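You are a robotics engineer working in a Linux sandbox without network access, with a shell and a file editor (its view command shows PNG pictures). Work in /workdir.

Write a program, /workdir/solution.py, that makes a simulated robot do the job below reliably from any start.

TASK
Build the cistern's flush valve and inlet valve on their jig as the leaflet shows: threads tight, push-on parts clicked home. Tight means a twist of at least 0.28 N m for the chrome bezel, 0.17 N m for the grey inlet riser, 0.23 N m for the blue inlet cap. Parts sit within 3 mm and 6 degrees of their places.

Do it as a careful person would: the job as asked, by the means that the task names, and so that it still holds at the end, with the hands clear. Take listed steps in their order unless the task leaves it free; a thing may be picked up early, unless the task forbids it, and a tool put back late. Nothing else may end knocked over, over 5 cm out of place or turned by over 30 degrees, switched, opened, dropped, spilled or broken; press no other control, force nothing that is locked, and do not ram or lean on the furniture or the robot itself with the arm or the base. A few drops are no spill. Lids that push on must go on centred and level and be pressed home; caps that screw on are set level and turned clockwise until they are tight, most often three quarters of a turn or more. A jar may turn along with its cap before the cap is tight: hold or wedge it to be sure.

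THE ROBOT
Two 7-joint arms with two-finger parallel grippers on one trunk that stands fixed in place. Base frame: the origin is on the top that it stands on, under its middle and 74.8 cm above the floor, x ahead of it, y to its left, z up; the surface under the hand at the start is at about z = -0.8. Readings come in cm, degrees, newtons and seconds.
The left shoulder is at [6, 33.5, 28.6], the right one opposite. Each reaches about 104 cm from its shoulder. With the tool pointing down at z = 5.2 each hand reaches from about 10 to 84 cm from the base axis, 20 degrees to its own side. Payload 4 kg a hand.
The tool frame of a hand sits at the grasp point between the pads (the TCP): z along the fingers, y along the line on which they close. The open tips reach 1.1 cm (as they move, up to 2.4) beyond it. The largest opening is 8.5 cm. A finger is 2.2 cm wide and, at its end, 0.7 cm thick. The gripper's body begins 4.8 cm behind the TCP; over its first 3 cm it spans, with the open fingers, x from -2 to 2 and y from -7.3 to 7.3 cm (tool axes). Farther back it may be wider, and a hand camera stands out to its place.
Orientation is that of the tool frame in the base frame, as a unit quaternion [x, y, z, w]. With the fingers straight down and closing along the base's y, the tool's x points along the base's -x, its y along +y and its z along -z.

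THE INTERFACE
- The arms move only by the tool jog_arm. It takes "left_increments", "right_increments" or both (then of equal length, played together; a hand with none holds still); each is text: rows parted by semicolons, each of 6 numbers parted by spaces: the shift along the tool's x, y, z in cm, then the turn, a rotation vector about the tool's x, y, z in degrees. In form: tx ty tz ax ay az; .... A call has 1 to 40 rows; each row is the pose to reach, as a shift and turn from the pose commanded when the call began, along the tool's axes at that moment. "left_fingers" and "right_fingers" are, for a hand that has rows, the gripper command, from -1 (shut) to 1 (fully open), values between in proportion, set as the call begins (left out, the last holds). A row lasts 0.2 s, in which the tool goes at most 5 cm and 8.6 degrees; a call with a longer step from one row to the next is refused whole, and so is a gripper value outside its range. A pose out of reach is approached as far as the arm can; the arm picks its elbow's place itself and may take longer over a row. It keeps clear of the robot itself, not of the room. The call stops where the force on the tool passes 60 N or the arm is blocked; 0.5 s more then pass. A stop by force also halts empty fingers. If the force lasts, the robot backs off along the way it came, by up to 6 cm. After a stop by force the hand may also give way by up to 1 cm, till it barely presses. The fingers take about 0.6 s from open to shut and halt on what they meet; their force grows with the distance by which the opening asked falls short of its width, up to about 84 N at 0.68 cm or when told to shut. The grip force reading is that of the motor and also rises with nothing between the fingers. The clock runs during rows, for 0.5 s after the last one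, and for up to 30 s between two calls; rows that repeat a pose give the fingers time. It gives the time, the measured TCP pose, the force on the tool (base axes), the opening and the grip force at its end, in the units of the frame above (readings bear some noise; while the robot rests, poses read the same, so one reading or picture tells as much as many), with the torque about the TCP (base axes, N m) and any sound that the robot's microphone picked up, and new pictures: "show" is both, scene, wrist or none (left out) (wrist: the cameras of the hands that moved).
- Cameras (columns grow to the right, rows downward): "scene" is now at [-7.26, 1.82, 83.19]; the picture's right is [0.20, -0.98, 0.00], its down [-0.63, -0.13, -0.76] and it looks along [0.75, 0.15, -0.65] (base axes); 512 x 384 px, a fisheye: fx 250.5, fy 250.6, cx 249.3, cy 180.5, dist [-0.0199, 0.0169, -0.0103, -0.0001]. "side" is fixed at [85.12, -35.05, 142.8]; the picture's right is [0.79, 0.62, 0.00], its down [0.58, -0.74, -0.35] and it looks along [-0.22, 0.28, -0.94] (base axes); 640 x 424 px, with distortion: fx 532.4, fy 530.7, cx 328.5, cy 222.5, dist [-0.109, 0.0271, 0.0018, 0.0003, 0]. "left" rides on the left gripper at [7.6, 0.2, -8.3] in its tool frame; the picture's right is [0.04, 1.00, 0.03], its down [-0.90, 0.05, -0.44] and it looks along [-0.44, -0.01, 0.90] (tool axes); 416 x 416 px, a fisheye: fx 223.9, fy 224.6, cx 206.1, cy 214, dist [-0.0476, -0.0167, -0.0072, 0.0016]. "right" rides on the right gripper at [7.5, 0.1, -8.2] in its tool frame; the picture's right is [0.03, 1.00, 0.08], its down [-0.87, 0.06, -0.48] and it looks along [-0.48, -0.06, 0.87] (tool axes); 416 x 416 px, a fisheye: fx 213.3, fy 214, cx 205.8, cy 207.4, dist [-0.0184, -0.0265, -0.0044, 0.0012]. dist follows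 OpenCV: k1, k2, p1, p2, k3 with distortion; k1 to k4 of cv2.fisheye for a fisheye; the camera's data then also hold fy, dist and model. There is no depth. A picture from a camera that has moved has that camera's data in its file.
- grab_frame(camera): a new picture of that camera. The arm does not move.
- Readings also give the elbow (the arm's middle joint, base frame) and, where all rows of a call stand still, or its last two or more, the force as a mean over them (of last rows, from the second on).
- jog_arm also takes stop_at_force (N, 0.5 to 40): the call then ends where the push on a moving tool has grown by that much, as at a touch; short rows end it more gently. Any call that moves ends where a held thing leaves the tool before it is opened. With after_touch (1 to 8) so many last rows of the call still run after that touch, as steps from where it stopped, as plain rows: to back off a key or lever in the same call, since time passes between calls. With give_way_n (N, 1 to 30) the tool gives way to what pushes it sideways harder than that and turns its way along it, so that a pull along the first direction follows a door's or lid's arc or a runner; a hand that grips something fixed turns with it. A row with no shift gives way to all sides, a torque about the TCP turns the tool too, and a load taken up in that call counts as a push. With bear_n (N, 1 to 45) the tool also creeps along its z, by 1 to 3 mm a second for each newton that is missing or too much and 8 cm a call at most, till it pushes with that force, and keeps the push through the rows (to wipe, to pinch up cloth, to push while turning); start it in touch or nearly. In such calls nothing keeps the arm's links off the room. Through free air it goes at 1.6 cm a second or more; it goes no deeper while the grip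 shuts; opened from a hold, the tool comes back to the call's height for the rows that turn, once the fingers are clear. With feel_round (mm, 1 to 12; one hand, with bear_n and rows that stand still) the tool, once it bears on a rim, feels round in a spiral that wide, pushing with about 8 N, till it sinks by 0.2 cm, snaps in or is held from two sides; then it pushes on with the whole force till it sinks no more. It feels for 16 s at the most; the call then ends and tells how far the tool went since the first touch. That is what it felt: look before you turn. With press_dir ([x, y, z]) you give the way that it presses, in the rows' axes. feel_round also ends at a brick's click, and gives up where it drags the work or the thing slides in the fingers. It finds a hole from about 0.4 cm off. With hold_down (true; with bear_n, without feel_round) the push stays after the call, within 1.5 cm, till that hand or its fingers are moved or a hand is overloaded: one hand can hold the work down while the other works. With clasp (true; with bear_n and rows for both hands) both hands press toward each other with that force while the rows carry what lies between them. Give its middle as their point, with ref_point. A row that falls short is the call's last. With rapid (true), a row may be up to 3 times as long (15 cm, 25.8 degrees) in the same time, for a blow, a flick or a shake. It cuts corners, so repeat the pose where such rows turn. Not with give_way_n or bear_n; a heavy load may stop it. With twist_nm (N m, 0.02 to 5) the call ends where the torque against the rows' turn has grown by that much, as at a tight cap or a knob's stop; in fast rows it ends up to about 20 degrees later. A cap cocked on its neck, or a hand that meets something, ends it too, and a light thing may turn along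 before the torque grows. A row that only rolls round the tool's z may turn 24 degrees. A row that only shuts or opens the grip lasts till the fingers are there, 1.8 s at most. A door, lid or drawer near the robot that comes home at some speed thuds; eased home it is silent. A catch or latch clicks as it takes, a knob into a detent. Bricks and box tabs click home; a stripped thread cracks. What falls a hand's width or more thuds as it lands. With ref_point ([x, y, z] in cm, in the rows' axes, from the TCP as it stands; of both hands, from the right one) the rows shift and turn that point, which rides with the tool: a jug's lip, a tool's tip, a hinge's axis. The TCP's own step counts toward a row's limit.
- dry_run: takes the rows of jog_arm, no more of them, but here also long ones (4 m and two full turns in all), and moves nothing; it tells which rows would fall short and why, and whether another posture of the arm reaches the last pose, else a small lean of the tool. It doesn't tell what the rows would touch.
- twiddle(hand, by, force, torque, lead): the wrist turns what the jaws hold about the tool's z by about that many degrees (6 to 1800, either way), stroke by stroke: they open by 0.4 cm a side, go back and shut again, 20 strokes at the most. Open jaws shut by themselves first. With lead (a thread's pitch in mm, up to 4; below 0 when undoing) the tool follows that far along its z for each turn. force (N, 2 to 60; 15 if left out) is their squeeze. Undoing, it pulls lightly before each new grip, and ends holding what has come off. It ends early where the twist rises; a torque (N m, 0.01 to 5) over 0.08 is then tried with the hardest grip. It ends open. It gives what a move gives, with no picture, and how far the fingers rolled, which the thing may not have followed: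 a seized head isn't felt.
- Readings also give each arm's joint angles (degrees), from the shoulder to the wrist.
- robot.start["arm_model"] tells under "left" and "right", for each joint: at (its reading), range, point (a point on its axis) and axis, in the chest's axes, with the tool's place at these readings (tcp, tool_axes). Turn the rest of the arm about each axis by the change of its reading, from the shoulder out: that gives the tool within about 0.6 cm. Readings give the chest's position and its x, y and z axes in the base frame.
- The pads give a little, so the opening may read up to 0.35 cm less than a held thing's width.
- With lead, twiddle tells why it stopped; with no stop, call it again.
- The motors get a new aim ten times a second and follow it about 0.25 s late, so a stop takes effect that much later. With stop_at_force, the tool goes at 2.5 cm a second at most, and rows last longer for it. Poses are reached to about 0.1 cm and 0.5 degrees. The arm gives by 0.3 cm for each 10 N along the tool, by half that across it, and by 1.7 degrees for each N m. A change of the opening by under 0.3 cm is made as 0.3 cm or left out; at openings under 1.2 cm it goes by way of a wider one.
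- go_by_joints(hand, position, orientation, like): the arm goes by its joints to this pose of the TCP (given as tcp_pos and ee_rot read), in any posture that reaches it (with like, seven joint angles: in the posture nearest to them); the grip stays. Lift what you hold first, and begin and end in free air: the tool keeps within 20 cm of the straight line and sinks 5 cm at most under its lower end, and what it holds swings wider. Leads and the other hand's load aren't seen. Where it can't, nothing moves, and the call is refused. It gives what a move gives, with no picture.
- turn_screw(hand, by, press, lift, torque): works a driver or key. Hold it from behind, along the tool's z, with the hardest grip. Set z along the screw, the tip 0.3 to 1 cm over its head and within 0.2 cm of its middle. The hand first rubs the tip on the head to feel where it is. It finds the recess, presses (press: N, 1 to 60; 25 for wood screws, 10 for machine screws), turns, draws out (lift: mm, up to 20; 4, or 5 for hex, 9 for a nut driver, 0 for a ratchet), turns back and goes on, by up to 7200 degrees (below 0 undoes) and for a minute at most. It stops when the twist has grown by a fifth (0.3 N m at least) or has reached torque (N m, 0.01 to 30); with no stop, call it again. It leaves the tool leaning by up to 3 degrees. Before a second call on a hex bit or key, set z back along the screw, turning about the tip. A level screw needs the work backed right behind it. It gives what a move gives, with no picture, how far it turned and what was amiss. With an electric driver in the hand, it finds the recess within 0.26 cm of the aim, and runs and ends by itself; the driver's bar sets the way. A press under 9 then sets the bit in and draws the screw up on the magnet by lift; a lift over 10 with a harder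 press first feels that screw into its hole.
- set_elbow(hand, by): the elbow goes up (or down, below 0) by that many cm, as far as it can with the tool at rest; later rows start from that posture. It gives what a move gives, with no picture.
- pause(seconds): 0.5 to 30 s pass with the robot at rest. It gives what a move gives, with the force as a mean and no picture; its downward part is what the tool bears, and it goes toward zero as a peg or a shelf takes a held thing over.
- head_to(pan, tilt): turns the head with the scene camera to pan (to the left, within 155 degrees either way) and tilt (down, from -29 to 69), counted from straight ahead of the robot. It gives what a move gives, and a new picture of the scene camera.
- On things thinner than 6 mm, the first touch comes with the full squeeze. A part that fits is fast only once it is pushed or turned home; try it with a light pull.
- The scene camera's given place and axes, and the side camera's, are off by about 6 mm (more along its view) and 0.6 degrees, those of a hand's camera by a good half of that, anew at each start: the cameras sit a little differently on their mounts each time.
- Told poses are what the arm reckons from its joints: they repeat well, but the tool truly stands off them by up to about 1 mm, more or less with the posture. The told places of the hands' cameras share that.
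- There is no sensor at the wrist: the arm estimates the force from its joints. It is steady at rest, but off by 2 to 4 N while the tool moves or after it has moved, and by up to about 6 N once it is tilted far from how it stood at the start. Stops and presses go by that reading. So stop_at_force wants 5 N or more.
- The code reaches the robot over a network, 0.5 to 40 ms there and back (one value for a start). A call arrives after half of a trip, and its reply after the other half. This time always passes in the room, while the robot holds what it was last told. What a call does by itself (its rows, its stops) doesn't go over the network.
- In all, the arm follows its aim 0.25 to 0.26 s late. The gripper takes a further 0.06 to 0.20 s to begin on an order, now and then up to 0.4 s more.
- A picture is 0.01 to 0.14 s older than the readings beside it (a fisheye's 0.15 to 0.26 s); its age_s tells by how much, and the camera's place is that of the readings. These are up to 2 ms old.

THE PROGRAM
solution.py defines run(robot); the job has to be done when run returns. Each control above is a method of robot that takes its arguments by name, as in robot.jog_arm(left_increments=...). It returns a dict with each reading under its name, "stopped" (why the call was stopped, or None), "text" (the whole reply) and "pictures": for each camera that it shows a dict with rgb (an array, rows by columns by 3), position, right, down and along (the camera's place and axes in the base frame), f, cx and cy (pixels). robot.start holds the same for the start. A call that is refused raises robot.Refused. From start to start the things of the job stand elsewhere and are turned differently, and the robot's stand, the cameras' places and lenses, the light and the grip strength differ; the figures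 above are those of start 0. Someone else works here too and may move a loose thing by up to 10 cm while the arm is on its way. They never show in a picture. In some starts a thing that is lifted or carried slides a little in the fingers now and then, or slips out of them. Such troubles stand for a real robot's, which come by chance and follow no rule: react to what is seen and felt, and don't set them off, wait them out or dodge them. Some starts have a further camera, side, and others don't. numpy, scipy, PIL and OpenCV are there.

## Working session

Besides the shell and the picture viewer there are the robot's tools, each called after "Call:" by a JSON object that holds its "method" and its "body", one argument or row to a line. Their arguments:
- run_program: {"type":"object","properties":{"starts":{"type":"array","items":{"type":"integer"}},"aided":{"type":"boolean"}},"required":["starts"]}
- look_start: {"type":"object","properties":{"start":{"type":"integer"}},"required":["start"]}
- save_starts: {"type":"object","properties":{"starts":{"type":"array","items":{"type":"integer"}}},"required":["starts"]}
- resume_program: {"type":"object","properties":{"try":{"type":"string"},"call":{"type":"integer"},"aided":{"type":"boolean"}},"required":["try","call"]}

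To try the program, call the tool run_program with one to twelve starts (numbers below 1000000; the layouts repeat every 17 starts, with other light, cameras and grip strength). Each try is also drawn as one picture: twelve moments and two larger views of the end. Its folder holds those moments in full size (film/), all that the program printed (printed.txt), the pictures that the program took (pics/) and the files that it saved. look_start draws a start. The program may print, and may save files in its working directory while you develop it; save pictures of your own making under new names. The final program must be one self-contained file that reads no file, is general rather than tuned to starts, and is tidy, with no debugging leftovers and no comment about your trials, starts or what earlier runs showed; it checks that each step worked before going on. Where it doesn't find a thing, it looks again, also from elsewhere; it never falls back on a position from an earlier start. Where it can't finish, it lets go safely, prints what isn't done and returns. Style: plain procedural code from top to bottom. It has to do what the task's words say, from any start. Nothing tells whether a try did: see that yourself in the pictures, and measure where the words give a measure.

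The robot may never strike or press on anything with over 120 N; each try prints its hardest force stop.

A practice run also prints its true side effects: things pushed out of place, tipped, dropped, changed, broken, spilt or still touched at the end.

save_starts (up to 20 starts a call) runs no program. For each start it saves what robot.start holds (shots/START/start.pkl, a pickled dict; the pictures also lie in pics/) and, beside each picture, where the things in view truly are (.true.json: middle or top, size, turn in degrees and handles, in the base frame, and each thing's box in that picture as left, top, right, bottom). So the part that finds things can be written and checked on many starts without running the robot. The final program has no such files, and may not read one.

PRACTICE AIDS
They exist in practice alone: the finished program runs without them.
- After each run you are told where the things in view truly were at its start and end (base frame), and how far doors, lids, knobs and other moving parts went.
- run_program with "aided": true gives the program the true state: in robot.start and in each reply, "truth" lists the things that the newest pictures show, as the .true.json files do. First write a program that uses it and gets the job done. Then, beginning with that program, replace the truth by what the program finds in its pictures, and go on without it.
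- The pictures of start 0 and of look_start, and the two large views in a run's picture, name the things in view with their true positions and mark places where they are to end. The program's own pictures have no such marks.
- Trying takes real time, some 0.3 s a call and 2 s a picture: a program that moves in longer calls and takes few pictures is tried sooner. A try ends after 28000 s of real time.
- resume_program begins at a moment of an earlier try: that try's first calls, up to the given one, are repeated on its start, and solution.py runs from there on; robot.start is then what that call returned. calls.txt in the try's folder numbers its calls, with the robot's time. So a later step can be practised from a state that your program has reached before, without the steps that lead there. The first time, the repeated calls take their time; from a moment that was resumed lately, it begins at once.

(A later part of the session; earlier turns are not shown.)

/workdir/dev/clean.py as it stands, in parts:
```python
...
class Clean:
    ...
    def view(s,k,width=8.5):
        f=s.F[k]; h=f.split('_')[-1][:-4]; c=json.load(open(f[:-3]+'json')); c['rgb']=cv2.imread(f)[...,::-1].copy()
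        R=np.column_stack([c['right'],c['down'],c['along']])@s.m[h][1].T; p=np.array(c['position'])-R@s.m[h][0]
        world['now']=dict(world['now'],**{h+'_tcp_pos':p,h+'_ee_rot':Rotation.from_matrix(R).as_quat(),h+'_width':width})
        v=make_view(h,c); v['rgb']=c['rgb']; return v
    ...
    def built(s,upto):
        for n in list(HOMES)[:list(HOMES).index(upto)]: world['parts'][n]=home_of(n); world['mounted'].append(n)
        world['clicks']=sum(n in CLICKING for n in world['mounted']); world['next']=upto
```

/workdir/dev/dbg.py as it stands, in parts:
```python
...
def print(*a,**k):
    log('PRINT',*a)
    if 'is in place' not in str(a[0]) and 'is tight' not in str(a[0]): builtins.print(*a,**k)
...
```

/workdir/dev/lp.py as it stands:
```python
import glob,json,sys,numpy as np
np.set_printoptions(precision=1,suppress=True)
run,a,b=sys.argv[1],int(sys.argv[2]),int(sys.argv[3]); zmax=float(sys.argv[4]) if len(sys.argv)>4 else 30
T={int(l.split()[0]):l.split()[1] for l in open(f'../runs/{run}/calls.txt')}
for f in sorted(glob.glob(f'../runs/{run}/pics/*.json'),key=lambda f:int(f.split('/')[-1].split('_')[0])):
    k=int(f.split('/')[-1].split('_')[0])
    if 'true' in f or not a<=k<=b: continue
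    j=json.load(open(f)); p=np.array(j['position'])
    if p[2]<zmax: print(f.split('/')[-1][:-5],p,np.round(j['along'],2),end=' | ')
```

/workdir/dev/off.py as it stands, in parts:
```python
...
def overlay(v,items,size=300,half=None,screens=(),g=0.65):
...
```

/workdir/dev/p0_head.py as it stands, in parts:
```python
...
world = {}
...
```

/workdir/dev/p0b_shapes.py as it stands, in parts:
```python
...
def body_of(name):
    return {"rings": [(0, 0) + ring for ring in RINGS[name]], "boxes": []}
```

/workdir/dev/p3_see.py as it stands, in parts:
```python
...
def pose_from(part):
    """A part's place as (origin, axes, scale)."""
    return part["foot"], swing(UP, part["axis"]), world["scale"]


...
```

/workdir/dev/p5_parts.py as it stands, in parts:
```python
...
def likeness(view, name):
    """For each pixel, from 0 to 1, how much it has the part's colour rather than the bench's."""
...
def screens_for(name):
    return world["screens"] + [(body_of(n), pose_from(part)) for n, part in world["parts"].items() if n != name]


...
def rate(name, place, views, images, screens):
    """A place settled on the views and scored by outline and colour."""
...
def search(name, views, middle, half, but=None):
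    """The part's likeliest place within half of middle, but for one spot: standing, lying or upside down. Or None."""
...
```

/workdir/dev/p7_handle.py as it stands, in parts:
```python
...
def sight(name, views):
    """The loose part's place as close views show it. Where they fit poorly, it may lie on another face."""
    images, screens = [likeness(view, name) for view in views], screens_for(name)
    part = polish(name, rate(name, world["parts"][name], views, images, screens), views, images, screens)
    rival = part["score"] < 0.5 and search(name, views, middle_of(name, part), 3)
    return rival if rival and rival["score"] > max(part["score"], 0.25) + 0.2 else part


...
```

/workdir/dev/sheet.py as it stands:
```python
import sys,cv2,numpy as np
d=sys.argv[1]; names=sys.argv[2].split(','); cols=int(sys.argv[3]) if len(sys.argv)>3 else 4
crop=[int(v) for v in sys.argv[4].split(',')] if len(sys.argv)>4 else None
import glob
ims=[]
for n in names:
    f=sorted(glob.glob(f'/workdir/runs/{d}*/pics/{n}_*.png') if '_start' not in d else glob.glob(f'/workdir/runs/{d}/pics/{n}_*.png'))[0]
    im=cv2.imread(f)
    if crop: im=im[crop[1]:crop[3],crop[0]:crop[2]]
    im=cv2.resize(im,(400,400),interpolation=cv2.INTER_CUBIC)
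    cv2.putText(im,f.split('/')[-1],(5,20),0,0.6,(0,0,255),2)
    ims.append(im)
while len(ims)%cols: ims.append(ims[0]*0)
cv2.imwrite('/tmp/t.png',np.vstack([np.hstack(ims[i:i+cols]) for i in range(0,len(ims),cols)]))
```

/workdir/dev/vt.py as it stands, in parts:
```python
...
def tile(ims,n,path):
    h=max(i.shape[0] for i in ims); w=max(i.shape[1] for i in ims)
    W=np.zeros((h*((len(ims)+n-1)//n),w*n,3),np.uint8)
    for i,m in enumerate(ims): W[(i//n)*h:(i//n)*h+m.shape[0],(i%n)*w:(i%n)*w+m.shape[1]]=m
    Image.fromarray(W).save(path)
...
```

```bash
cd /workdir/dev; cat p3_see.py; cat off.py; tail -5 ../runs/070_start1053/calls.txt | cut -c1-200; ls ../runs/070_start1053/pics/*.png | sed 's/.*\///' | sort -n | tail -45 | tr '\n' ' '
```

```text
# ---------------------------------------------------------------- pictures

def project(view, points):
    """Pixels of base-frame points in a hand camera's fisheye picture."""
    local = (points - view["eye"]) @ view["axes"]
    out = np.hypot(local[..., 0], local[..., 1]) + 1e-9
    angle = np.arctan2(out, local[..., 2])
    k, square = view["dist"], angle * angle
    bent = angle * (1 + square * (k[0] + square * (k[1] + square * (k[2] + square * k[3]))))
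    bent = np.where(angle > 1.25, 10.0, bent)
    return local[..., :2] * (bent / out)[..., None] * view["focal"] + view["centre"]


def sample(image, pixels):
    """Interpolated values at pixels of any array shape; zero outside the image."""
    flat = pixels.reshape(-1, 2).astype(np.float32)
    grid = np.zeros((len(flat) // 256 + 1, 256, 2), np.float32)
    grid.reshape(-1, 2)[:len(flat)] = flat
    values = cv2.remap(image, grid, None, cv2.INTER_LINEAR)
    return values.reshape((-1,) + image.shape[2:])[:len(flat)].reshape(pixels.shape[:-1] + image.shape[2:])


def blur(image, sigma):
    return cv2.GaussianBlur(image, (0, 0), sigma)


def mount(view, error):
    """Sets a view's true place from the told one and the error of the camera's mount."""
    view["eye"] = view["told_eye"] + view["told_axes"] @ error[:3]
    view["axes"] = view["told_axes"] @ turned(error[3:6])


def mask_gripper(view):
    """Marks the pixels that show the room, not the own gripper or the lens's dark border."""
    rows, columns = np.indices(view["log"].shape[:2])
    free = (np.hypot(columns - view["centre"][0], rows - view["centre"][1]) < 1.04 * view["focal"][0]).astype(np.uint8)
    half, tip = view["width"] / 2, tip_reach(view["width"])
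    pad = [(x, y, z) for x in (-1.15, 1.15) for y in (half, half + 1.1) for z in (tip, tip - 4)]
    joint = [(x, y, z) for x in (-2, 2) for y in (half - 0.1, half + 3.4) for z in (tip - 3.9, tip - 6)]
    knuckle = [(x, y, -8.0) for x in (-2, 2) for y in (0.3, 4.0, 7.6)]
    palm = [(x, y, z) for x in (-3, 0, 3) for y in (0, 2, 4) for z in (-5.5, -9)]
    for corners, side in itertools.product((pad, joint + knuckle, palm), (-1, 1)):
        corners = np.array(corners) * [1, side, 1]
        between = (corners[:, None] + (corners - corners[:, None]) * np.linspace(0, 1, 9)[:, None, None, None])
        pixels = project(view, between.reshape(-1, 3) @ view["tool"].T + view["tcp"])
        pixels = pixels[np.abs(pixels - view["centre"]).max(axis=1) < 600]
        if len(pixels) > 2:
            cv2.fillConvexPoly(free, cv2.convexHull(np.round(pixels).astype(np.int32)), 0)
    view["free"] = cv2.erode(free, np.ones((3, 3), np.uint8), borderValue=0).astype(np.float32)


def make_view(hand, picture):
    """A picture with its camera, in log colours, and the direction of the edge at each pixel."""
    log = np.log(picture["rgb"].astype(np.float32) + 12.0)
    smooth = blur(log, 0.7)
    dx, dy = cv2.Sobel(smooth, cv2.CV_32F, 1, 0) / 8, cv2.Sobel(smooth, cv2.CV_32F, 0, 1) / 8
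    xx, yy, xy = (dx * dx).mean(axis=2), (dy * dy).mean(axis=2), (dx * dy).mean(axis=2)
    floor = 0.02 ** 2 + (1.2 * np.exp(-smooth.mean(axis=2))) ** 2
    tcp, tool = pose_of(hand)
    view = {"hand": hand, "tcp": tcp, "tool": tool, "width": opening(hand), "log": log,
            "tone": blur(picture["rgb"].astype(np.float32), 0.6),
            "edge": np.dstack([xx - yy, 2 * xy]) / (xx + yy + floor)[..., None],
            "told_eye": np.array(picture["position"], float),
            "told_axes": np.column_stack([picture["right"], picture["down"], picture["along"]]),
            "focal": np.array([picture["f"], picture["fy"]]),
            "centre": np.array([picture["cx"], picture["cy"]]), "dist": picture["dist"]}
    mount(view, world["mounts"][hand])
    mask_gripper(view)
    return view


def look(hand):
    """A picture from this hand's camera, once the arm has come to rest."""
    wait()
    return make_view(hand, world["robot"].grab_frame(camera=hand)["pictures"][hand])


# ---------------------------------------------------------------- fitting shapes to edges

def hidden(body, points, eye):
    """Which points the body hides from the eye; all in the body's frame."""
    ray = eye - points
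    ray = np.where(np.abs(ray) < 1e-9, 1e-9, ray)
    result = np.zeros(len(points), bool)
    skin = 0.025

    def span(axis, low, high):
        a, b = (low - points[:, axis]) / ray[:, axis], (high - points[:, axis]) / ray[:, axis]
        return np.minimum(a, b), np.maximum(a, b)

    for x, y, low, high, inner, outer in body["rings"]:
        enter, leave = span(2, low + skin, high - skin)
        flat = points[:, :2] - (x, y)
        a, b, c = (ray[:, :2] ** 2).sum(axis=1), (flat * ray[:, :2]).sum(axis=1), (flat ** 2).sum(axis=1)
        root = np.sqrt(np.maximum(b * b - a * (c - (outer - skin) ** 2), 0))
        enter = np.maximum(np.maximum(enter, (-b - root) / a), 0)
        leave = np.minimum(np.minimum(leave, (-b + root) / a), 1)
        farthest = np.maximum(c + enter * (2 * b + enter * a), c + leave * (2 * b + leave * a))
        result |= (enter < leave) & (farthest > (inner + skin) ** 2)
    for x, y, low, high, half_x, half_y in body["boxes"]:
        spans = np.array([span(0, x - half_x + skin, x + half_x - skin), span(1, y - half_y + skin, y + half_y - skin),
                          span(2, low + skin, high - skin)])
        result |= np.maximum(spans[:, 0].max(axis=0), 0) < np.minimum(spans[:, 1].min(axis=0), 1)
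    return result


def outline(body, eye, spacing):
    """Points on the edges and contours that the eye sees of a body, and their directions."""
    points, tangents = [], []

    def line(start, end):
        count = int(np.ceil(np.linalg.norm(np.subtract(end, start)) / spacing))
        points.append(np.linspace(start, end, 2 * count + 1)[1::2])
        tangents.append(np.tile(unit(np.subtract(end, start)), (count, 1)))

    # The thinnest rings stand for bevels, which have no outer edge where they meet the next ring.
    circles = [(x, y, z, r) for x, y, low, high, inner, outer in body["rings"] for z in (low, high)
               for r in (inner, outer) if r > 0 and (high - low > 0.25 or (z, r) != (low or high, outer))]
    for x, y, z, r in circles:
        if circles.count((x, y, z, r)) == 1:
            t = np.linspace(0, 2 * np.pi, max(8, int(2 * np.pi * r / spacing)), endpoint=False)
            points.append(np.c_[x + r * np.cos(t), y + r * np.sin(t), np.full(len(t), z)])
            tangents.append(np.c_[-np.sin(t), np.cos(t), np.zeros(len(t))])
    for x, y, low, high, _, outer in body["rings"]:
        away = eye[:2] - (x, y)
        if np.linalg.norm(away) > 1.3 * outer:
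            aside = np.degrees(np.arccos(outer / np.linalg.norm(away)))
            for way in (bearing(away) - aside, bearing(away) + aside):
                touch = (x, y, 0) + outer * level(way)
                line(touch + low * UP, touch + high * UP)
    for x, y, low, high, half_x, half_y in body["boxes"]:
        corners = [(x + a * half_x, y + b * half_y) for a, b in ((-1, -1), (1, -1), (1, 1), (-1, 1))]
        for i in range(4):
            line(corners[i - 1] + (high,), corners[i] + (high,))
            if high - low > 0.5:
                line(corners[i - 1] + (low,), corners[i] + (low,))
                line(corners[i] + (low,), corners[i] + (high,))
    points, tangents = np.vstack(points), np.vstack(tangents)
    seen = ~hidden(body, points, eye)
    return points[seen], tangents[seen]


def pose_from(part):
    """A part's place as (origin, axes, scale)."""
    return part["foot"], swing(UP, part["axis"]), world["scale"]


def to_body(pose, points):
    return (points - pose[0]) @ pose[1] / pose[2]


def from_body(pose, points):
    return pose[0] + pose[2] * np.asarray(points, float) @ pose[1].T


def in_sight(view, points, screens):
    """Which points neither the gripper nor any of the screens, pairs of body and pose, hides."""
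    seen = sample(view["free"], project(view, points)) > 0.99
    for body, pose in screens:
        seen &= ~hidden(body, to_body(pose, points), to_body(pose, view["eye"]))
    return seen


def seen_edges(view, body, pose, screens=(), pixels_apart=3.0):
    """The body's edge points in sight, their pixels, and their normals in the picture."""
    eye = to_body(pose, view["eye"])
    points, tangents = outline(body, eye, pixels_apart * np.linalg.norm(eye) / view["focal"][0])
    points, tangents = from_body(pose, points), tangents @ pose[1].T
    seen = in_sight(view, points, screens)
    points, tangents = points[seen], tangents[seen]
    pixels = project(view, points)
    along = unit(project(view, points + 0.01 * tangents) - pixels)
    return points, pixels, along[:, ::-1] * [-1, 1]


def edge_match(view, pixels, normals):
    """From -1 to 1 for each pixel: how clearly an edge with this normal passes there."""
    doubled = np.c_[normals[:, 0] ** 2 - normals[:, 1] ** 2, 2 * normals[:, 0] * normals[:, 1]]
    return (sample(view["edge"], pixels) * doubled).sum(axis=-1)


def nearest_edges(view, pixels, normals, reach):
    """How far along each normal the likeliest edge lies, and how far it can be trusted."""
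    offsets = np.arange(-reach - 1.0, reach + 1.01, 0.5)
    spots = pixels[:, None] + offsets[:, None] * normals[:, None]
    along = (normals[:, ::-1] * [-1, 1])[:, None]
    profile = np.mean([sample(view["tone"], spots + s * along) for s in (-1, 0, 1)], axis=0)
    slope = np.linalg.norm(profile[:, 2:] - profile[:, :-2], axis=2)
    offsets = offsets[1:-1]
    peak = np.zeros_like(slope, bool)
    peak[:, 1:-1] = (slope[:, 1:-1] >= slope[:, :-2]) & (slope[:, 1:-1] > slope[:, 2:])
    peak &= sample(view["free"], spots[:, 1:-1]) > 0.99
    clear = slope / (slope + 6.0 + 0.06 * profile[:, 1:-1].mean(axis=2))
    best = np.clip(np.argmax(peak * clear * np.exp(-0.5 * (offsets / reach) ** 2), axis=1), 1, len(offsets) - 2)
    row = np.arange(len(pixels))
    before, at, after = slope[row, best - 1], slope[row, best], slope[row, best + 1]
    fine = 0.25 * (before - after) / np.minimum(before - 2 * at + after, -1e-6)
    return offsets[best] + np.clip(fine, -0.25, 0.25), peak[row, best] * clear[row, best] ** 2


def edge_score(views, body, pose, screens=()):
    """The share of the body's outline along which the views show an edge."""
    matches = []
    for view in views:
        _, pixels, normals = seen_edges(view, body, pose, screens)
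        miss, trust = nearest_edges(view, pixels, normals, 2.0)
        matches.append(np.maximum(edge_match(view, pixels, normals), 0) * (trust > 0) * np.exp(-(miss / 1.6) ** 4))
    matches = np.concatenate(matches)
    return matches.sum() / (len(matches) + 5)


def fit(views, body, pose, doubt, screens=(), frame=None, pivot=None, reaches=(4, 3, 2, 1.5, 1.5)):
    """Moves a body onto the edges in the views.

    doubt holds seven standard deviations of the first guess: the shift and the turn about
    the pivot, both along the frame's axes, and the share by which its size may be off.
    """
    frame = np.eye(3) if frame is None else frame
    pivot = pose[0] if pivot is None else pivot
    doubt = np.array(doubt, float)
    change, now = np.zeros(7), pose
    for reach in reaches:
        slopes, misses, trusts = [], [], []
        for view in views:
            points, pixels, normals = seen_edges(view, body, now, screens)
            miss, trust = nearest_edges(view, pixels, normals, reach)
            pull = np.stack([((project(view, points + 0.01 * e) - pixels) * normals).sum(axis=1) / 0.01
                             for e in np.eye(3)], axis=1)
            arm = points - pivot - frame @ change[:3]
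            slopes.append(np.c_[pull @ frame, np.radians(np.cross(arm, pull) @ frame), (pull * arm).sum(axis=1)])
            misses.append(miss)
            trusts.append(trust)
        slopes, misses, trusts = np.vstack(slopes), np.concatenate(misses), np.concatenate(trusts)
        misses, slopes = misses + slopes @ change, slopes * doubt
        guess = change / np.maximum(doubt, 1e-12)
        for width in (0.6 * reach, 0.4 * reach, 0.3 * reach):
            weight = trusts / (1 + ((misses - slopes @ guess) / width) ** 2) ** 2 / (0.5 * reach) ** 2
            guess = np.linalg.solve((slopes.T * weight) @ slopes + np.eye(7), (slopes.T * weight) @ misses)
        change = guess * doubt
        turn, size = turned(frame @ change[3:6]), 1 + change[6]
        now = (pivot + frame @ change[:3] + size * turn @ (pose[0] - pivot), turn @ pose[1], pose[2] * size)
    return now


# offline helpers
import sys,types,time,os; sys.path.insert(0,'/workdir/dev')
import vt, pickle, glob, json
from vt import tile, gam, truth0
for _f in sorted(glob.glob('/workdir/dev/p[0-9]*.py')): exec(compile(open(_f).read(),_f,'exec'))
np.set_printoptions(precision=2,suppress=True,linewidth=170)
FULL={'gasket':'black base gasket','seat':'grey valve seat','seal':'red flush seal','tube':'white overflow tube','float':'blue float','tower':'white valve tower','bezel':'chrome bezel','ring':'teal ring button','button':'green centre button','riser':'grey inlet riser','cup':'black float cup','filter':'yellow inlet filter','diaphragm':'orange diaphragm','cap':'blue inlet cap'}
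SC=np.array([1.005,0.966,1.03,1.026,1.03,1.012,1.035,0.986,0.987,0.984,0.965,1.035,0.973,0.979,1.017,1.021,0.992])/1.0355
def reset():
    world.clear()
    world['robot']=types.SimpleNamespace(start=pickle.load(open('/workdir/shots/1/start.pkl','rb')))
    world['arms']={h:measure_arm(h) for h in HANDS}
    world.update(now=world['robot'].start,shunned=[],room=ROOM,aims={},held={},parts={},fixtures=[],bench=-0.4,scale=0.966,mounts={h:np.zeros(6) for h in HANDS})
reset()
def mk(c):
    if isinstance(c,str): f=c; c=pickle.load(open(f,'rb')); c['file']=f
    world['now']=c['read']; v=make_view(c['hand'],c); v['rgb']=c['rgb']; v['tag']=c['tag']; v['truth']=c.get('truth'); v['raw']=c; return v
def raw(run,pat='*'): return sorted(glob.glob(f'/workdir/runs/{run}/v*_{pat}.pkl'))
def overlay(v,items,size=300,half=None,screens=(),g=0.65):
    px=[seen_edges(v,b,p,screens,2.0)[1] for b,p in items]; P=np.vstack(px)
    if not len(P): P=project(v,items[0][1][0][None]); P=np.clip(P,0,416)
    c=(P.max(0)+P.min(0))/2; half=half or (P.max(0)-P.min(0)).max()/2*1.15+6
    k=size/2/half; M=np.array([[k,0,size/2-k*c[0]],[0,k,size/2-k*c[1]]])
    m=gam(cv2.warpAffine(v['rgb'],M,(size,size),flags=cv2.INTER_CUBIC),g).copy()
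    for q,col in zip(px,[(255,0,255),(0,255,0),(0,255,255),(255,255,0)]*9):
        for u in q@M[:,:2].T+M[:,2]: cv2.circle(m,(int(round(u[0])),int(round(u[1]))),1,col,-1)
    return m
def label(m,s):
    cv2.putText(m,s,(2,12),0,0.42,(0,0,0),3); cv2.putText(m,s,(2,12),0,0.42,(255,255,0),1); return m
def circle_stats(items,body,xy=False,screens=()):
    """items: (view, pose); prints per circle the best change of radius and height"""
    circles=sorted({(x,y,z,r) for x,y,lo,hi,i,o in body['rings'] for z in (lo,hi) for r in (i,o) if r>0})
    rows={c:[] for c in circles}; sides={(x,y,lo,hi,o):[] for x,y,lo,hi,i,o in body['rings']}
    for v,pose in items:
        P,px,nr=seen_edges(v,body,pose,screens,2.0)
        if not len(P): continue
        miss,tr=nearest_edges(v,px,nr,2.5)
        pull=np.stack([((project(v,P+0.01*e)-px)*nr).sum(1)/0.01 for e in np.eye(3)],1)@pose[1]*pose[2]
        L=to_body(pose,P)
        for c in circles:
            d=L[:,:2]-c[:2]; k=(abs(np.hypot(*d.T)-c[3])<1e-4)&(abs(L[:,2]-c[2])<1e-4)
            rows[c].append(np.c_[(pull[k,:2]*unit(d[k])).sum(1),pull[k,2],pull[k,:2],miss[k],tr[k]])
        for c in sides:
            d=L[:,:2]-c[:2]; k=(abs(np.hypot(*d.T)-c[4])<1e-4)&(L[:,2]>c[2]+1e-3)&(L[:,2]<c[3]-1e-3)
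            sides[c].append(miss[k]/(pull[k,:2]*unit(d[k])).sum(1))
    for c in circles:
        A=np.vstack(rows[c]); n=4 if xy else 2
        if len(A)<15: continue
        x=np.zeros(n)
        for w in (1.5,1,.7,.7,.7):
            W=A[:,5]/(1+((A[:,4]-A[:,:n]@x)/w)**2)**2; x=np.linalg.solve((A[:,:n].T*W)@A[:,:n]+np.eye(n)*30,(A[:,:n].T*W)@A[:,4])
        print('  z%.2f r%.2f:'%(c[2],c[3]),np.round(x,2),'t%.1f'%W.mean(),end=';')
    print('  sides',[(c[4],round(float(np.median(np.concatenate(s))),2)) for c,s in sides.items() if len(np.concatenate(s))])
SURV={int(d.split('start')[1]):os.path.basename(d) for d in glob.glob('/workdir/runs/00[67]_start*')}
SURV=dict(sorted(SURV.items()))
def true_part(t,name):
    L=length(name); c=np.array(t['centre']); tilt=t.get('tilt',0) or 0
    ax=UP if tilt<5 else (-UP if tilt>170 else level(t['yaw']+90)*np.sin(np.radians(tilt))+UP*np.cos(np.radians(tilt)))
    return {'foot':c-ax*L/2,'axis':ax}
R10={i:'010_start%d'%i for i in (0,1,2,4,5,7,8,10,13,14,15,16)}
def load10(i):
    reset(); world.update(pickle.load(open(f'/workdir/dev/w{i}.pkl','rb')))
    V=[mk(f) for f in raw(R10[i])]; T=truth0(i)
    for v in V:
        for t in v['truth']: T[t['name']]=t
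    return V,T
def true_bench(T):
    z=[]
    for n in ('seat','float','cup','bezel','ring','cap','diaphragm'):
        t=T[FULL[n]]; z+=[t['foot_top_z'][0],t['foot_top_z'][1]-length(n),t['centre'][2]-length(n)/2]
    return np.mean(z)
def load_survey(run):
    reset(); fs=raw(run); sv=[f for f in fs if f.endswith('-.pkl')]
    c=pickle.load(open(fs[len(sv)],'rb')); world.update(c['world']); found=dict(world['parts']); world['parts']={}; world['held']={}
    V=[mk(f) for f in sv]; T={}
    for v in V:
        for t in v['truth'] or []: T[t['name']]=t
    return V,T,found
1166 1798.0 s grab_frame
1167 1799.7 s jog_arm
1168 1801.9 s go_by_joints
1169 1804.6 s go_by_joints
1170 1807.4 s go_by_joints
915_right.png 926_left.png 932_left.png 937_left.png 960_left.png 966_left.png 975_left.png 980_left.png 996_left.png 1003_left.png 1008_left.png 1022_right.png 1026_right.png 1030_right.png 1040_right.png 1045_right.png 1050_right.png 1056_left.png 1061_left.png 1068_left.png 1081_right.png 1093_left.png 1099_left.png 1102_left.png 1107_left.png 1116_left.png 1119_left.png 1123_left.png 1128_left.png 1137_left.png 1140_left.png 1144_left.png 1148_left.png 1157_left.png 1163_left.png 1168_left.png 1175_left.png 1185_left.png 1188_left.png 1191_left.png 1199_right.png 1211_left.png 1215_left.png 1218_left.png 1227_right.png 
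```

```bash
cd /workdir/dev; python3 sheet.py 070_start1053 1056,1061,1068,1081,1093,1099,1102,1107,1116,1119,1123,1128 4
```

```text
(no output)
```

View /tmp/t.png

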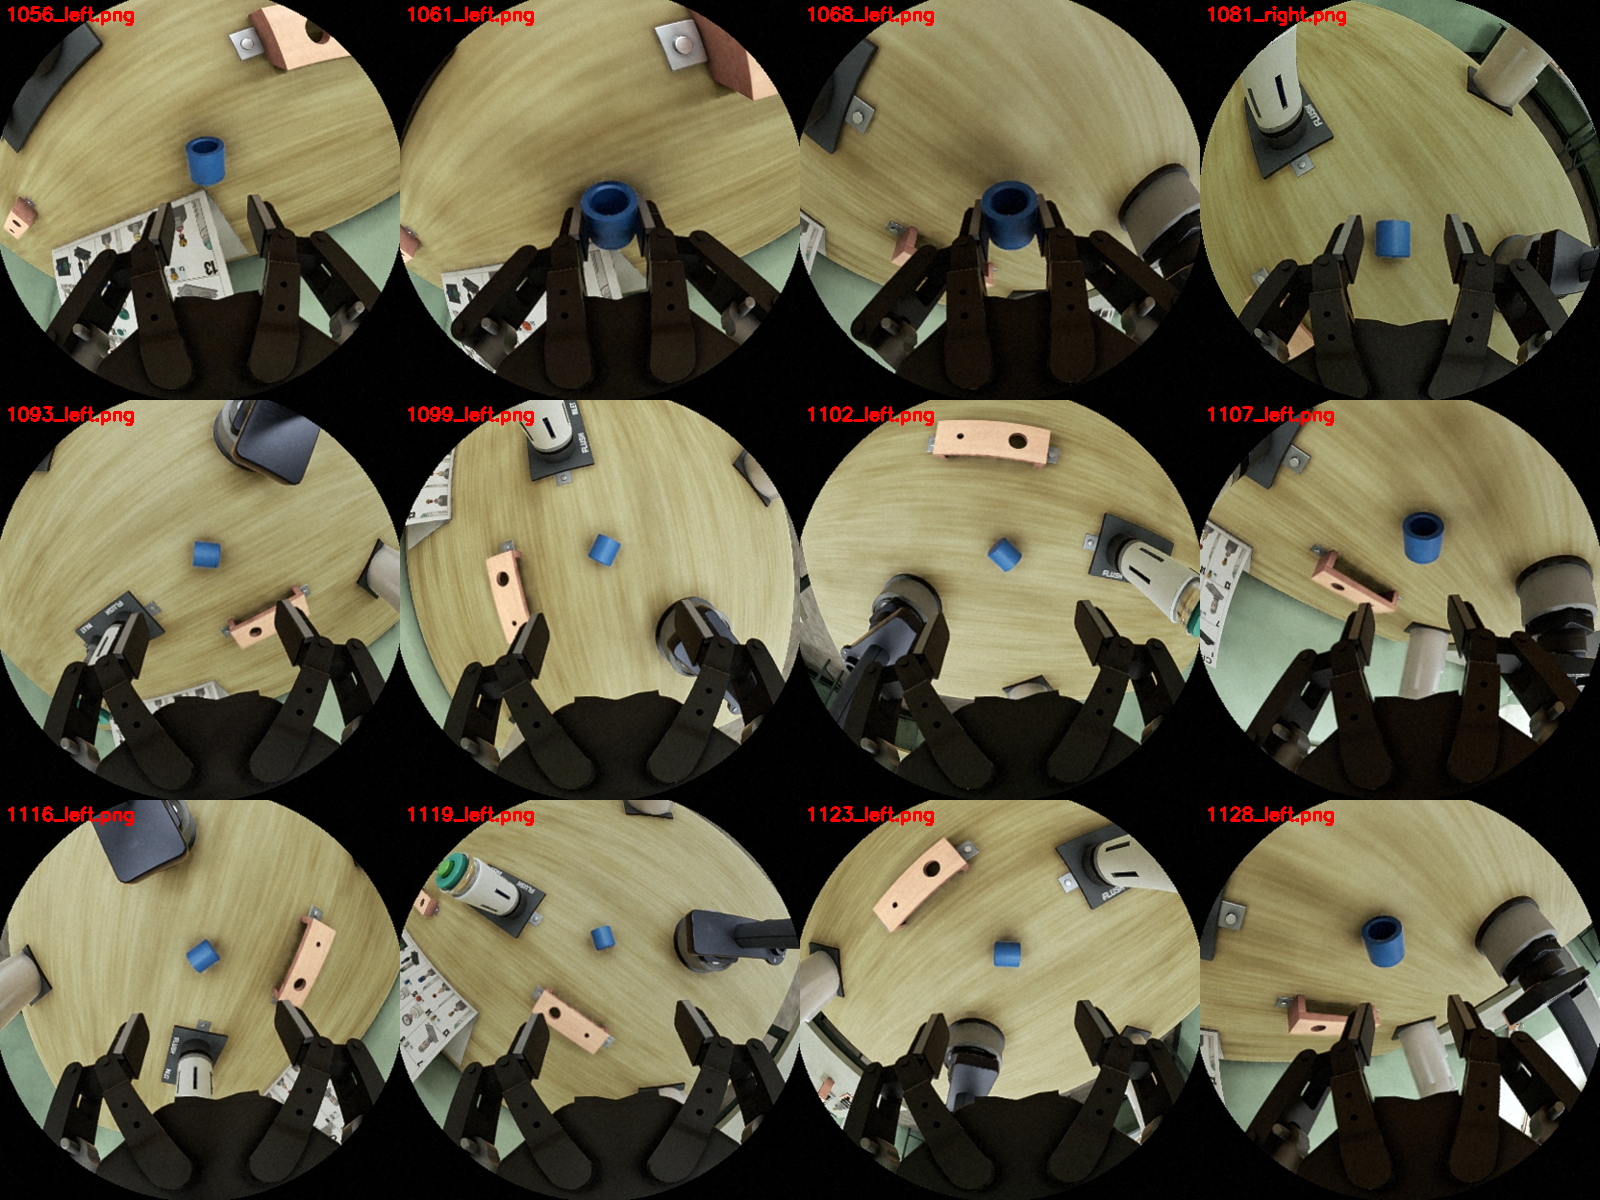

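```bash
cd /workdir/dev; export OMP_NUM_THREADS=1 OPENBLAS_NUM_THREADS=1; cat > t_x1.py <<'E'
exec(open('/workdir/dev/clean.py').read())
C=Clean('070_start1053'); C.built('cap'); name='cap'
T=[]
for ks,kc in (((1093,1099,1102),1107),((1116,1119,1123),1128),((1137,1140,1144),1148),((1157,1163,1168),1175),((1185,1188,1191),1199),((1211,1215,1218),1227)):
    V=[C.view(k) for k in ks]; spot=V[0]['tcp']+16*V[0]['tool'][:,2]
    p=search('cap',V,spot,14); print(ks,'search',p)
    world['parts']['cap']=p; v=C.view(kc,5.1); q=sight('cap',[v]); print('   sight',q)
    images, screens = [likeness(view, name) for view in V], screens_for(name)
    print('   sight on V',rate(name,q,V,images,screens))
    T+=[overlay(w,[(body_of('cap'),pose_from(x))],size=200) for w,x in zip(V+[v,v],[p]*4+[q])]
tile(T,5,'/tmp/t.png')
E
time python3 t_x1.py; ls ../runs/070_start1053/pics/*.png | sed 's/.*\///' | sort -n | tail -3
```

```text
(1093, 1099, 1102) search {'foot': array([17.16,  1.18,  0.85]), 'axis': array([ 0.26, -0.97,  0.  ]), 'score': np.float64(0.6437760893505559)}
   sight {'foot': array([17.94, -1.65,  0.87]), 'axis': array([-0.26,  0.97,  0.  ]), 'score': np.float64(0.9394042746505343)}
   sight on V {'foot': array([17.97, -1.81,  0.87]), 'axis': array([-0.25,  0.97,  0.  ]), 'score': np.float64(0.6540163272976962)}
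(1116, 1119, 1123) search {'foot': array([17.15,  1.18,  0.86]), 'axis': array([ 0.26, -0.97,  0.  ]), 'score': np.float64(0.680437648851403)}
   sight {'foot': array([17.86, -1.68,  0.86]), 'axis': array([-0.25,  0.97,  0.  ]), 'score': np.float64(0.900981915190796)}
   sight on V {'foot': array([17.94, -1.82,  0.86]), 'axis': array([-0.25,  0.97,  0.  ]), 'score': np.float64(0.5943645669449311)}
(1137, 1140, 1144) search {'foot': array([17.18,  1.16,  0.86]), 'axis': array([ 0.25, -0.97,  0.  ]), 'score': np.float64(0.697002631383639)}
   sight {'foot': array([17.94, -1.66,  0.87]), 'axis': array([-0.26,  0.97,  0.  ]), 'score': np.float64(0.9397993182369744)}
   sight on V {'foot': array([17.97, -1.81,  0.87]), 'axis': array([-0.26,  0.97,  0.  ]), 'score': np.float64(0.6220096195871117)}
(1157, 1163, 1168) search {'foot': array([17.18,  1.2 ,  0.86]), 'axis': array([ 0.25, -0.97,  0.  ]), 'score': np.float64(0.6658832839907027)}
   sight {'foot': array([17.9 , -1.66,  0.87]), 'axis': array([-0.26,  0.96,  0.  ]), 'score': np.float64(0.8828721009802071)}
   sight on V {'foot': array([17.96, -1.82,  0.87]), 'axis': array([-0.25,  0.97,  0.  ]), 'score': np.float64(0.6564872681826055)}
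(1185, 1188, 1191) search {'foot': array([17.17,  1.2 ,  0.85]), 'axis': array([ 0.26, -0.97,  0.  ]), 'score': np.float64(0.7241425892781974)}
   sight {'foot': array([17.88, -1.73,  0.86]), 'axis': array([-0.26,  0.97,  0.  ]), 'score': np.float64(0.8971936794284496)}
   sight on V {'foot': array([17.97, -1.82,  0.86]), 'axis': array([-0.25,  0.97,  0.  ]), 'score': np.float64(0.6990786636611567)}
(1211, 1215, 1218) search {'foot': array([17.15,  1.13,  0.85]), 'axis': array([ 0.28, -0.96,  0.  ]), 'score': np.float64(0.6797829765747663)}
   sight {'foot': array([17.87, -1.66,  0.92]), 'axis': array([-0.26,  0.97,  0.  ]), 'score': np.float64(0.8300292541339637)}
   sight on V {'foot': array([17.97, -1.81,  0.91]), 'axis': array([-0.25,  0.97,  0.  ]), 'score': np.float64(0.6888048490722036)}
1215_left.png
1218_left.png
1227_right.png
real	1m44.294s
user	1m40.085s
sys	0m1.088s
```

View /tmp/t.png

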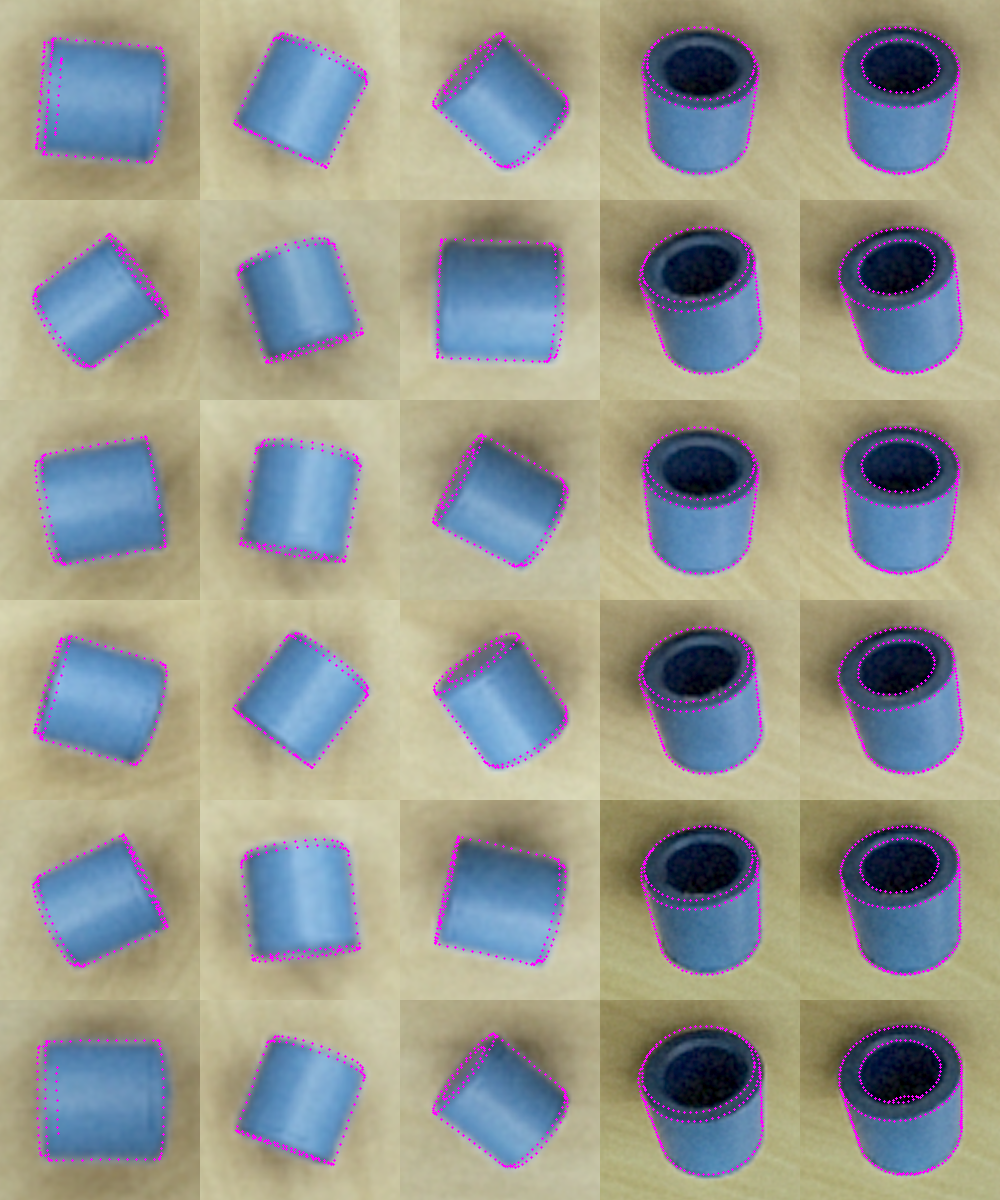

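```bash
cd /workdir/runs; ls 070_start1069 070_start1069/film; cd ../dev; ls ../runs/070_start1069/pics/*.png | sed 's/.*\///' | sort -n | sed -n 30,80p | tr '\n' ' '
```

```text
070_start1069:
calls.txt
film
film.png
pics
printed.txt
solution.py

070_start1069/film:
00_0s.png
01_47s.png
02_86s.png
03_164s.png
04_272s.png
05_390s.png
06_537s.png
07_737s.png
08_961s.png
09_1202s.png
10_1409s.png
11_1619s.png
148_right.png 152_right.png 155_right.png 158_right.png 168_left.png 171_left.png 174_left.png 180_left.png 185_left.png 190_left.png 199_left.png 204_left.png 211_left.png 222_left.png 231_left.png 237_left.png 248_left.png 251_left.png 258_right.png 263_right.png 267_right.png 294_right.png 299_right.png 319_right.png 329_right.png 335_right.png 347_right.png 352_right.png 354_right.png 360_right.png 366_right.png 370_right.png 393_right.png 399_right.png 401_right.png 406_left.png 411_left.png 417_left.png 458_left.png 463_left.png 469_left.png 482_left.png 487_left.png 494_left.png 501_left.png 504_left.png 509_left.png 512_left.png 518_right.png 521_right.png 525_right.png 
```

View /workdir/runs/070_start1069/film.png

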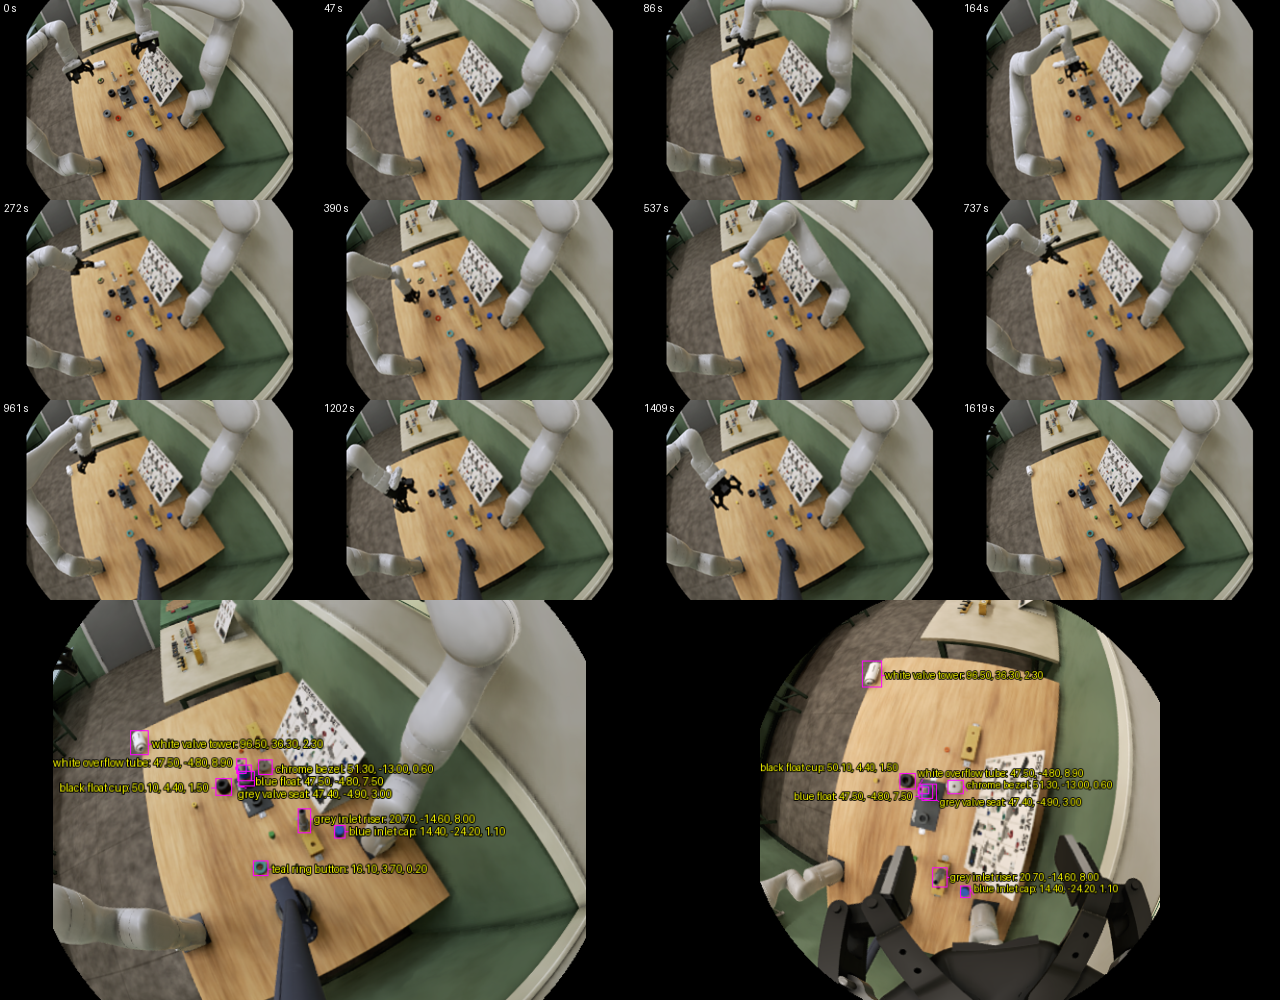

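```bash
cd /workdir/dev; python3 sheet.py 070_start1069 469,482,487,494,501,504,509,512 4; sed -n 480,502p ../runs/070_start1069/calls.txt | tr '\n' ';'; python3 lp.py 070_start1069 469 560 80
```

```text
480 771.8 s pause;481 771.8 s grab_frame;482 775.9 s go_by_joints;483 776.9 s pause;484 776.9 s grab_frame;485 789.7 s jog_arm;486 790.6 s jog_arm;487 794.4 s go_by_joints;488 798.2 s go_by_joints;489 800.7 s go_by_joints;490 803.3 s go_by_joints;491 804.3 s pause;492 804.3 s grab_frame;493 806.9 s go_by_joints;494 809.4 s go_by_joints;495 812.1 s go_by_joints;496 814.9 s go_by_joints;497 815.9 s pause;498 815.9 s grab_frame;499 821.6 s jog_arm;500 822.5 s jog_arm;501 823.2 s jog_arm;502 824.1 s jog_arm;469_left [86.8 19.3  5.6] [ 0.  -0.9 -0.4] | 482_left [81.6 15.1 25.3] [-0.1  0.  -1. ] | 487_left [79.4 23.3 26.7] [ 0.1 -0.2 -1. ] | 494_left [81.6 14.2 25.3] [-0.1 -0.1 -1. ] | 501_left [33.  23.5 45.2] [-0. -0. -1.] | 504_left [51.7 10.3 45.7] [ 0.2 -0.  -1. ] | 509_left [51.2 -2.4 45.5] [ 0.  -0.1 -1. ] | 512_left [22.2  7.4 44.8] [ 0.1  0.1 -1. ] | 518_right [ 33.4 -23.9  45.1] [ 0.   0.1 -1. ] | 521_right [ 52.1 -10.1  45.6] [ 0.1  0.1 -1. ] | 525_right [51.2  2.9 45.4] [-0.  0. -1.] | 529_right [21.7 -7.5 44.7] [ 0.1 -0.1 -1. ] | 537_left [88.8 33.5 27.1] [ 0.2 -0.  -1. ] | 543_right [82.1 22.6 28.2] [ 0.3  0.2 -0.9] | 554_left [81.5 14.7 25.3] [-0.1 -0.  -1. ] | 560_left [75.7 21.  26.7] [ 0.1 -0.1 -1. ] | 
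```

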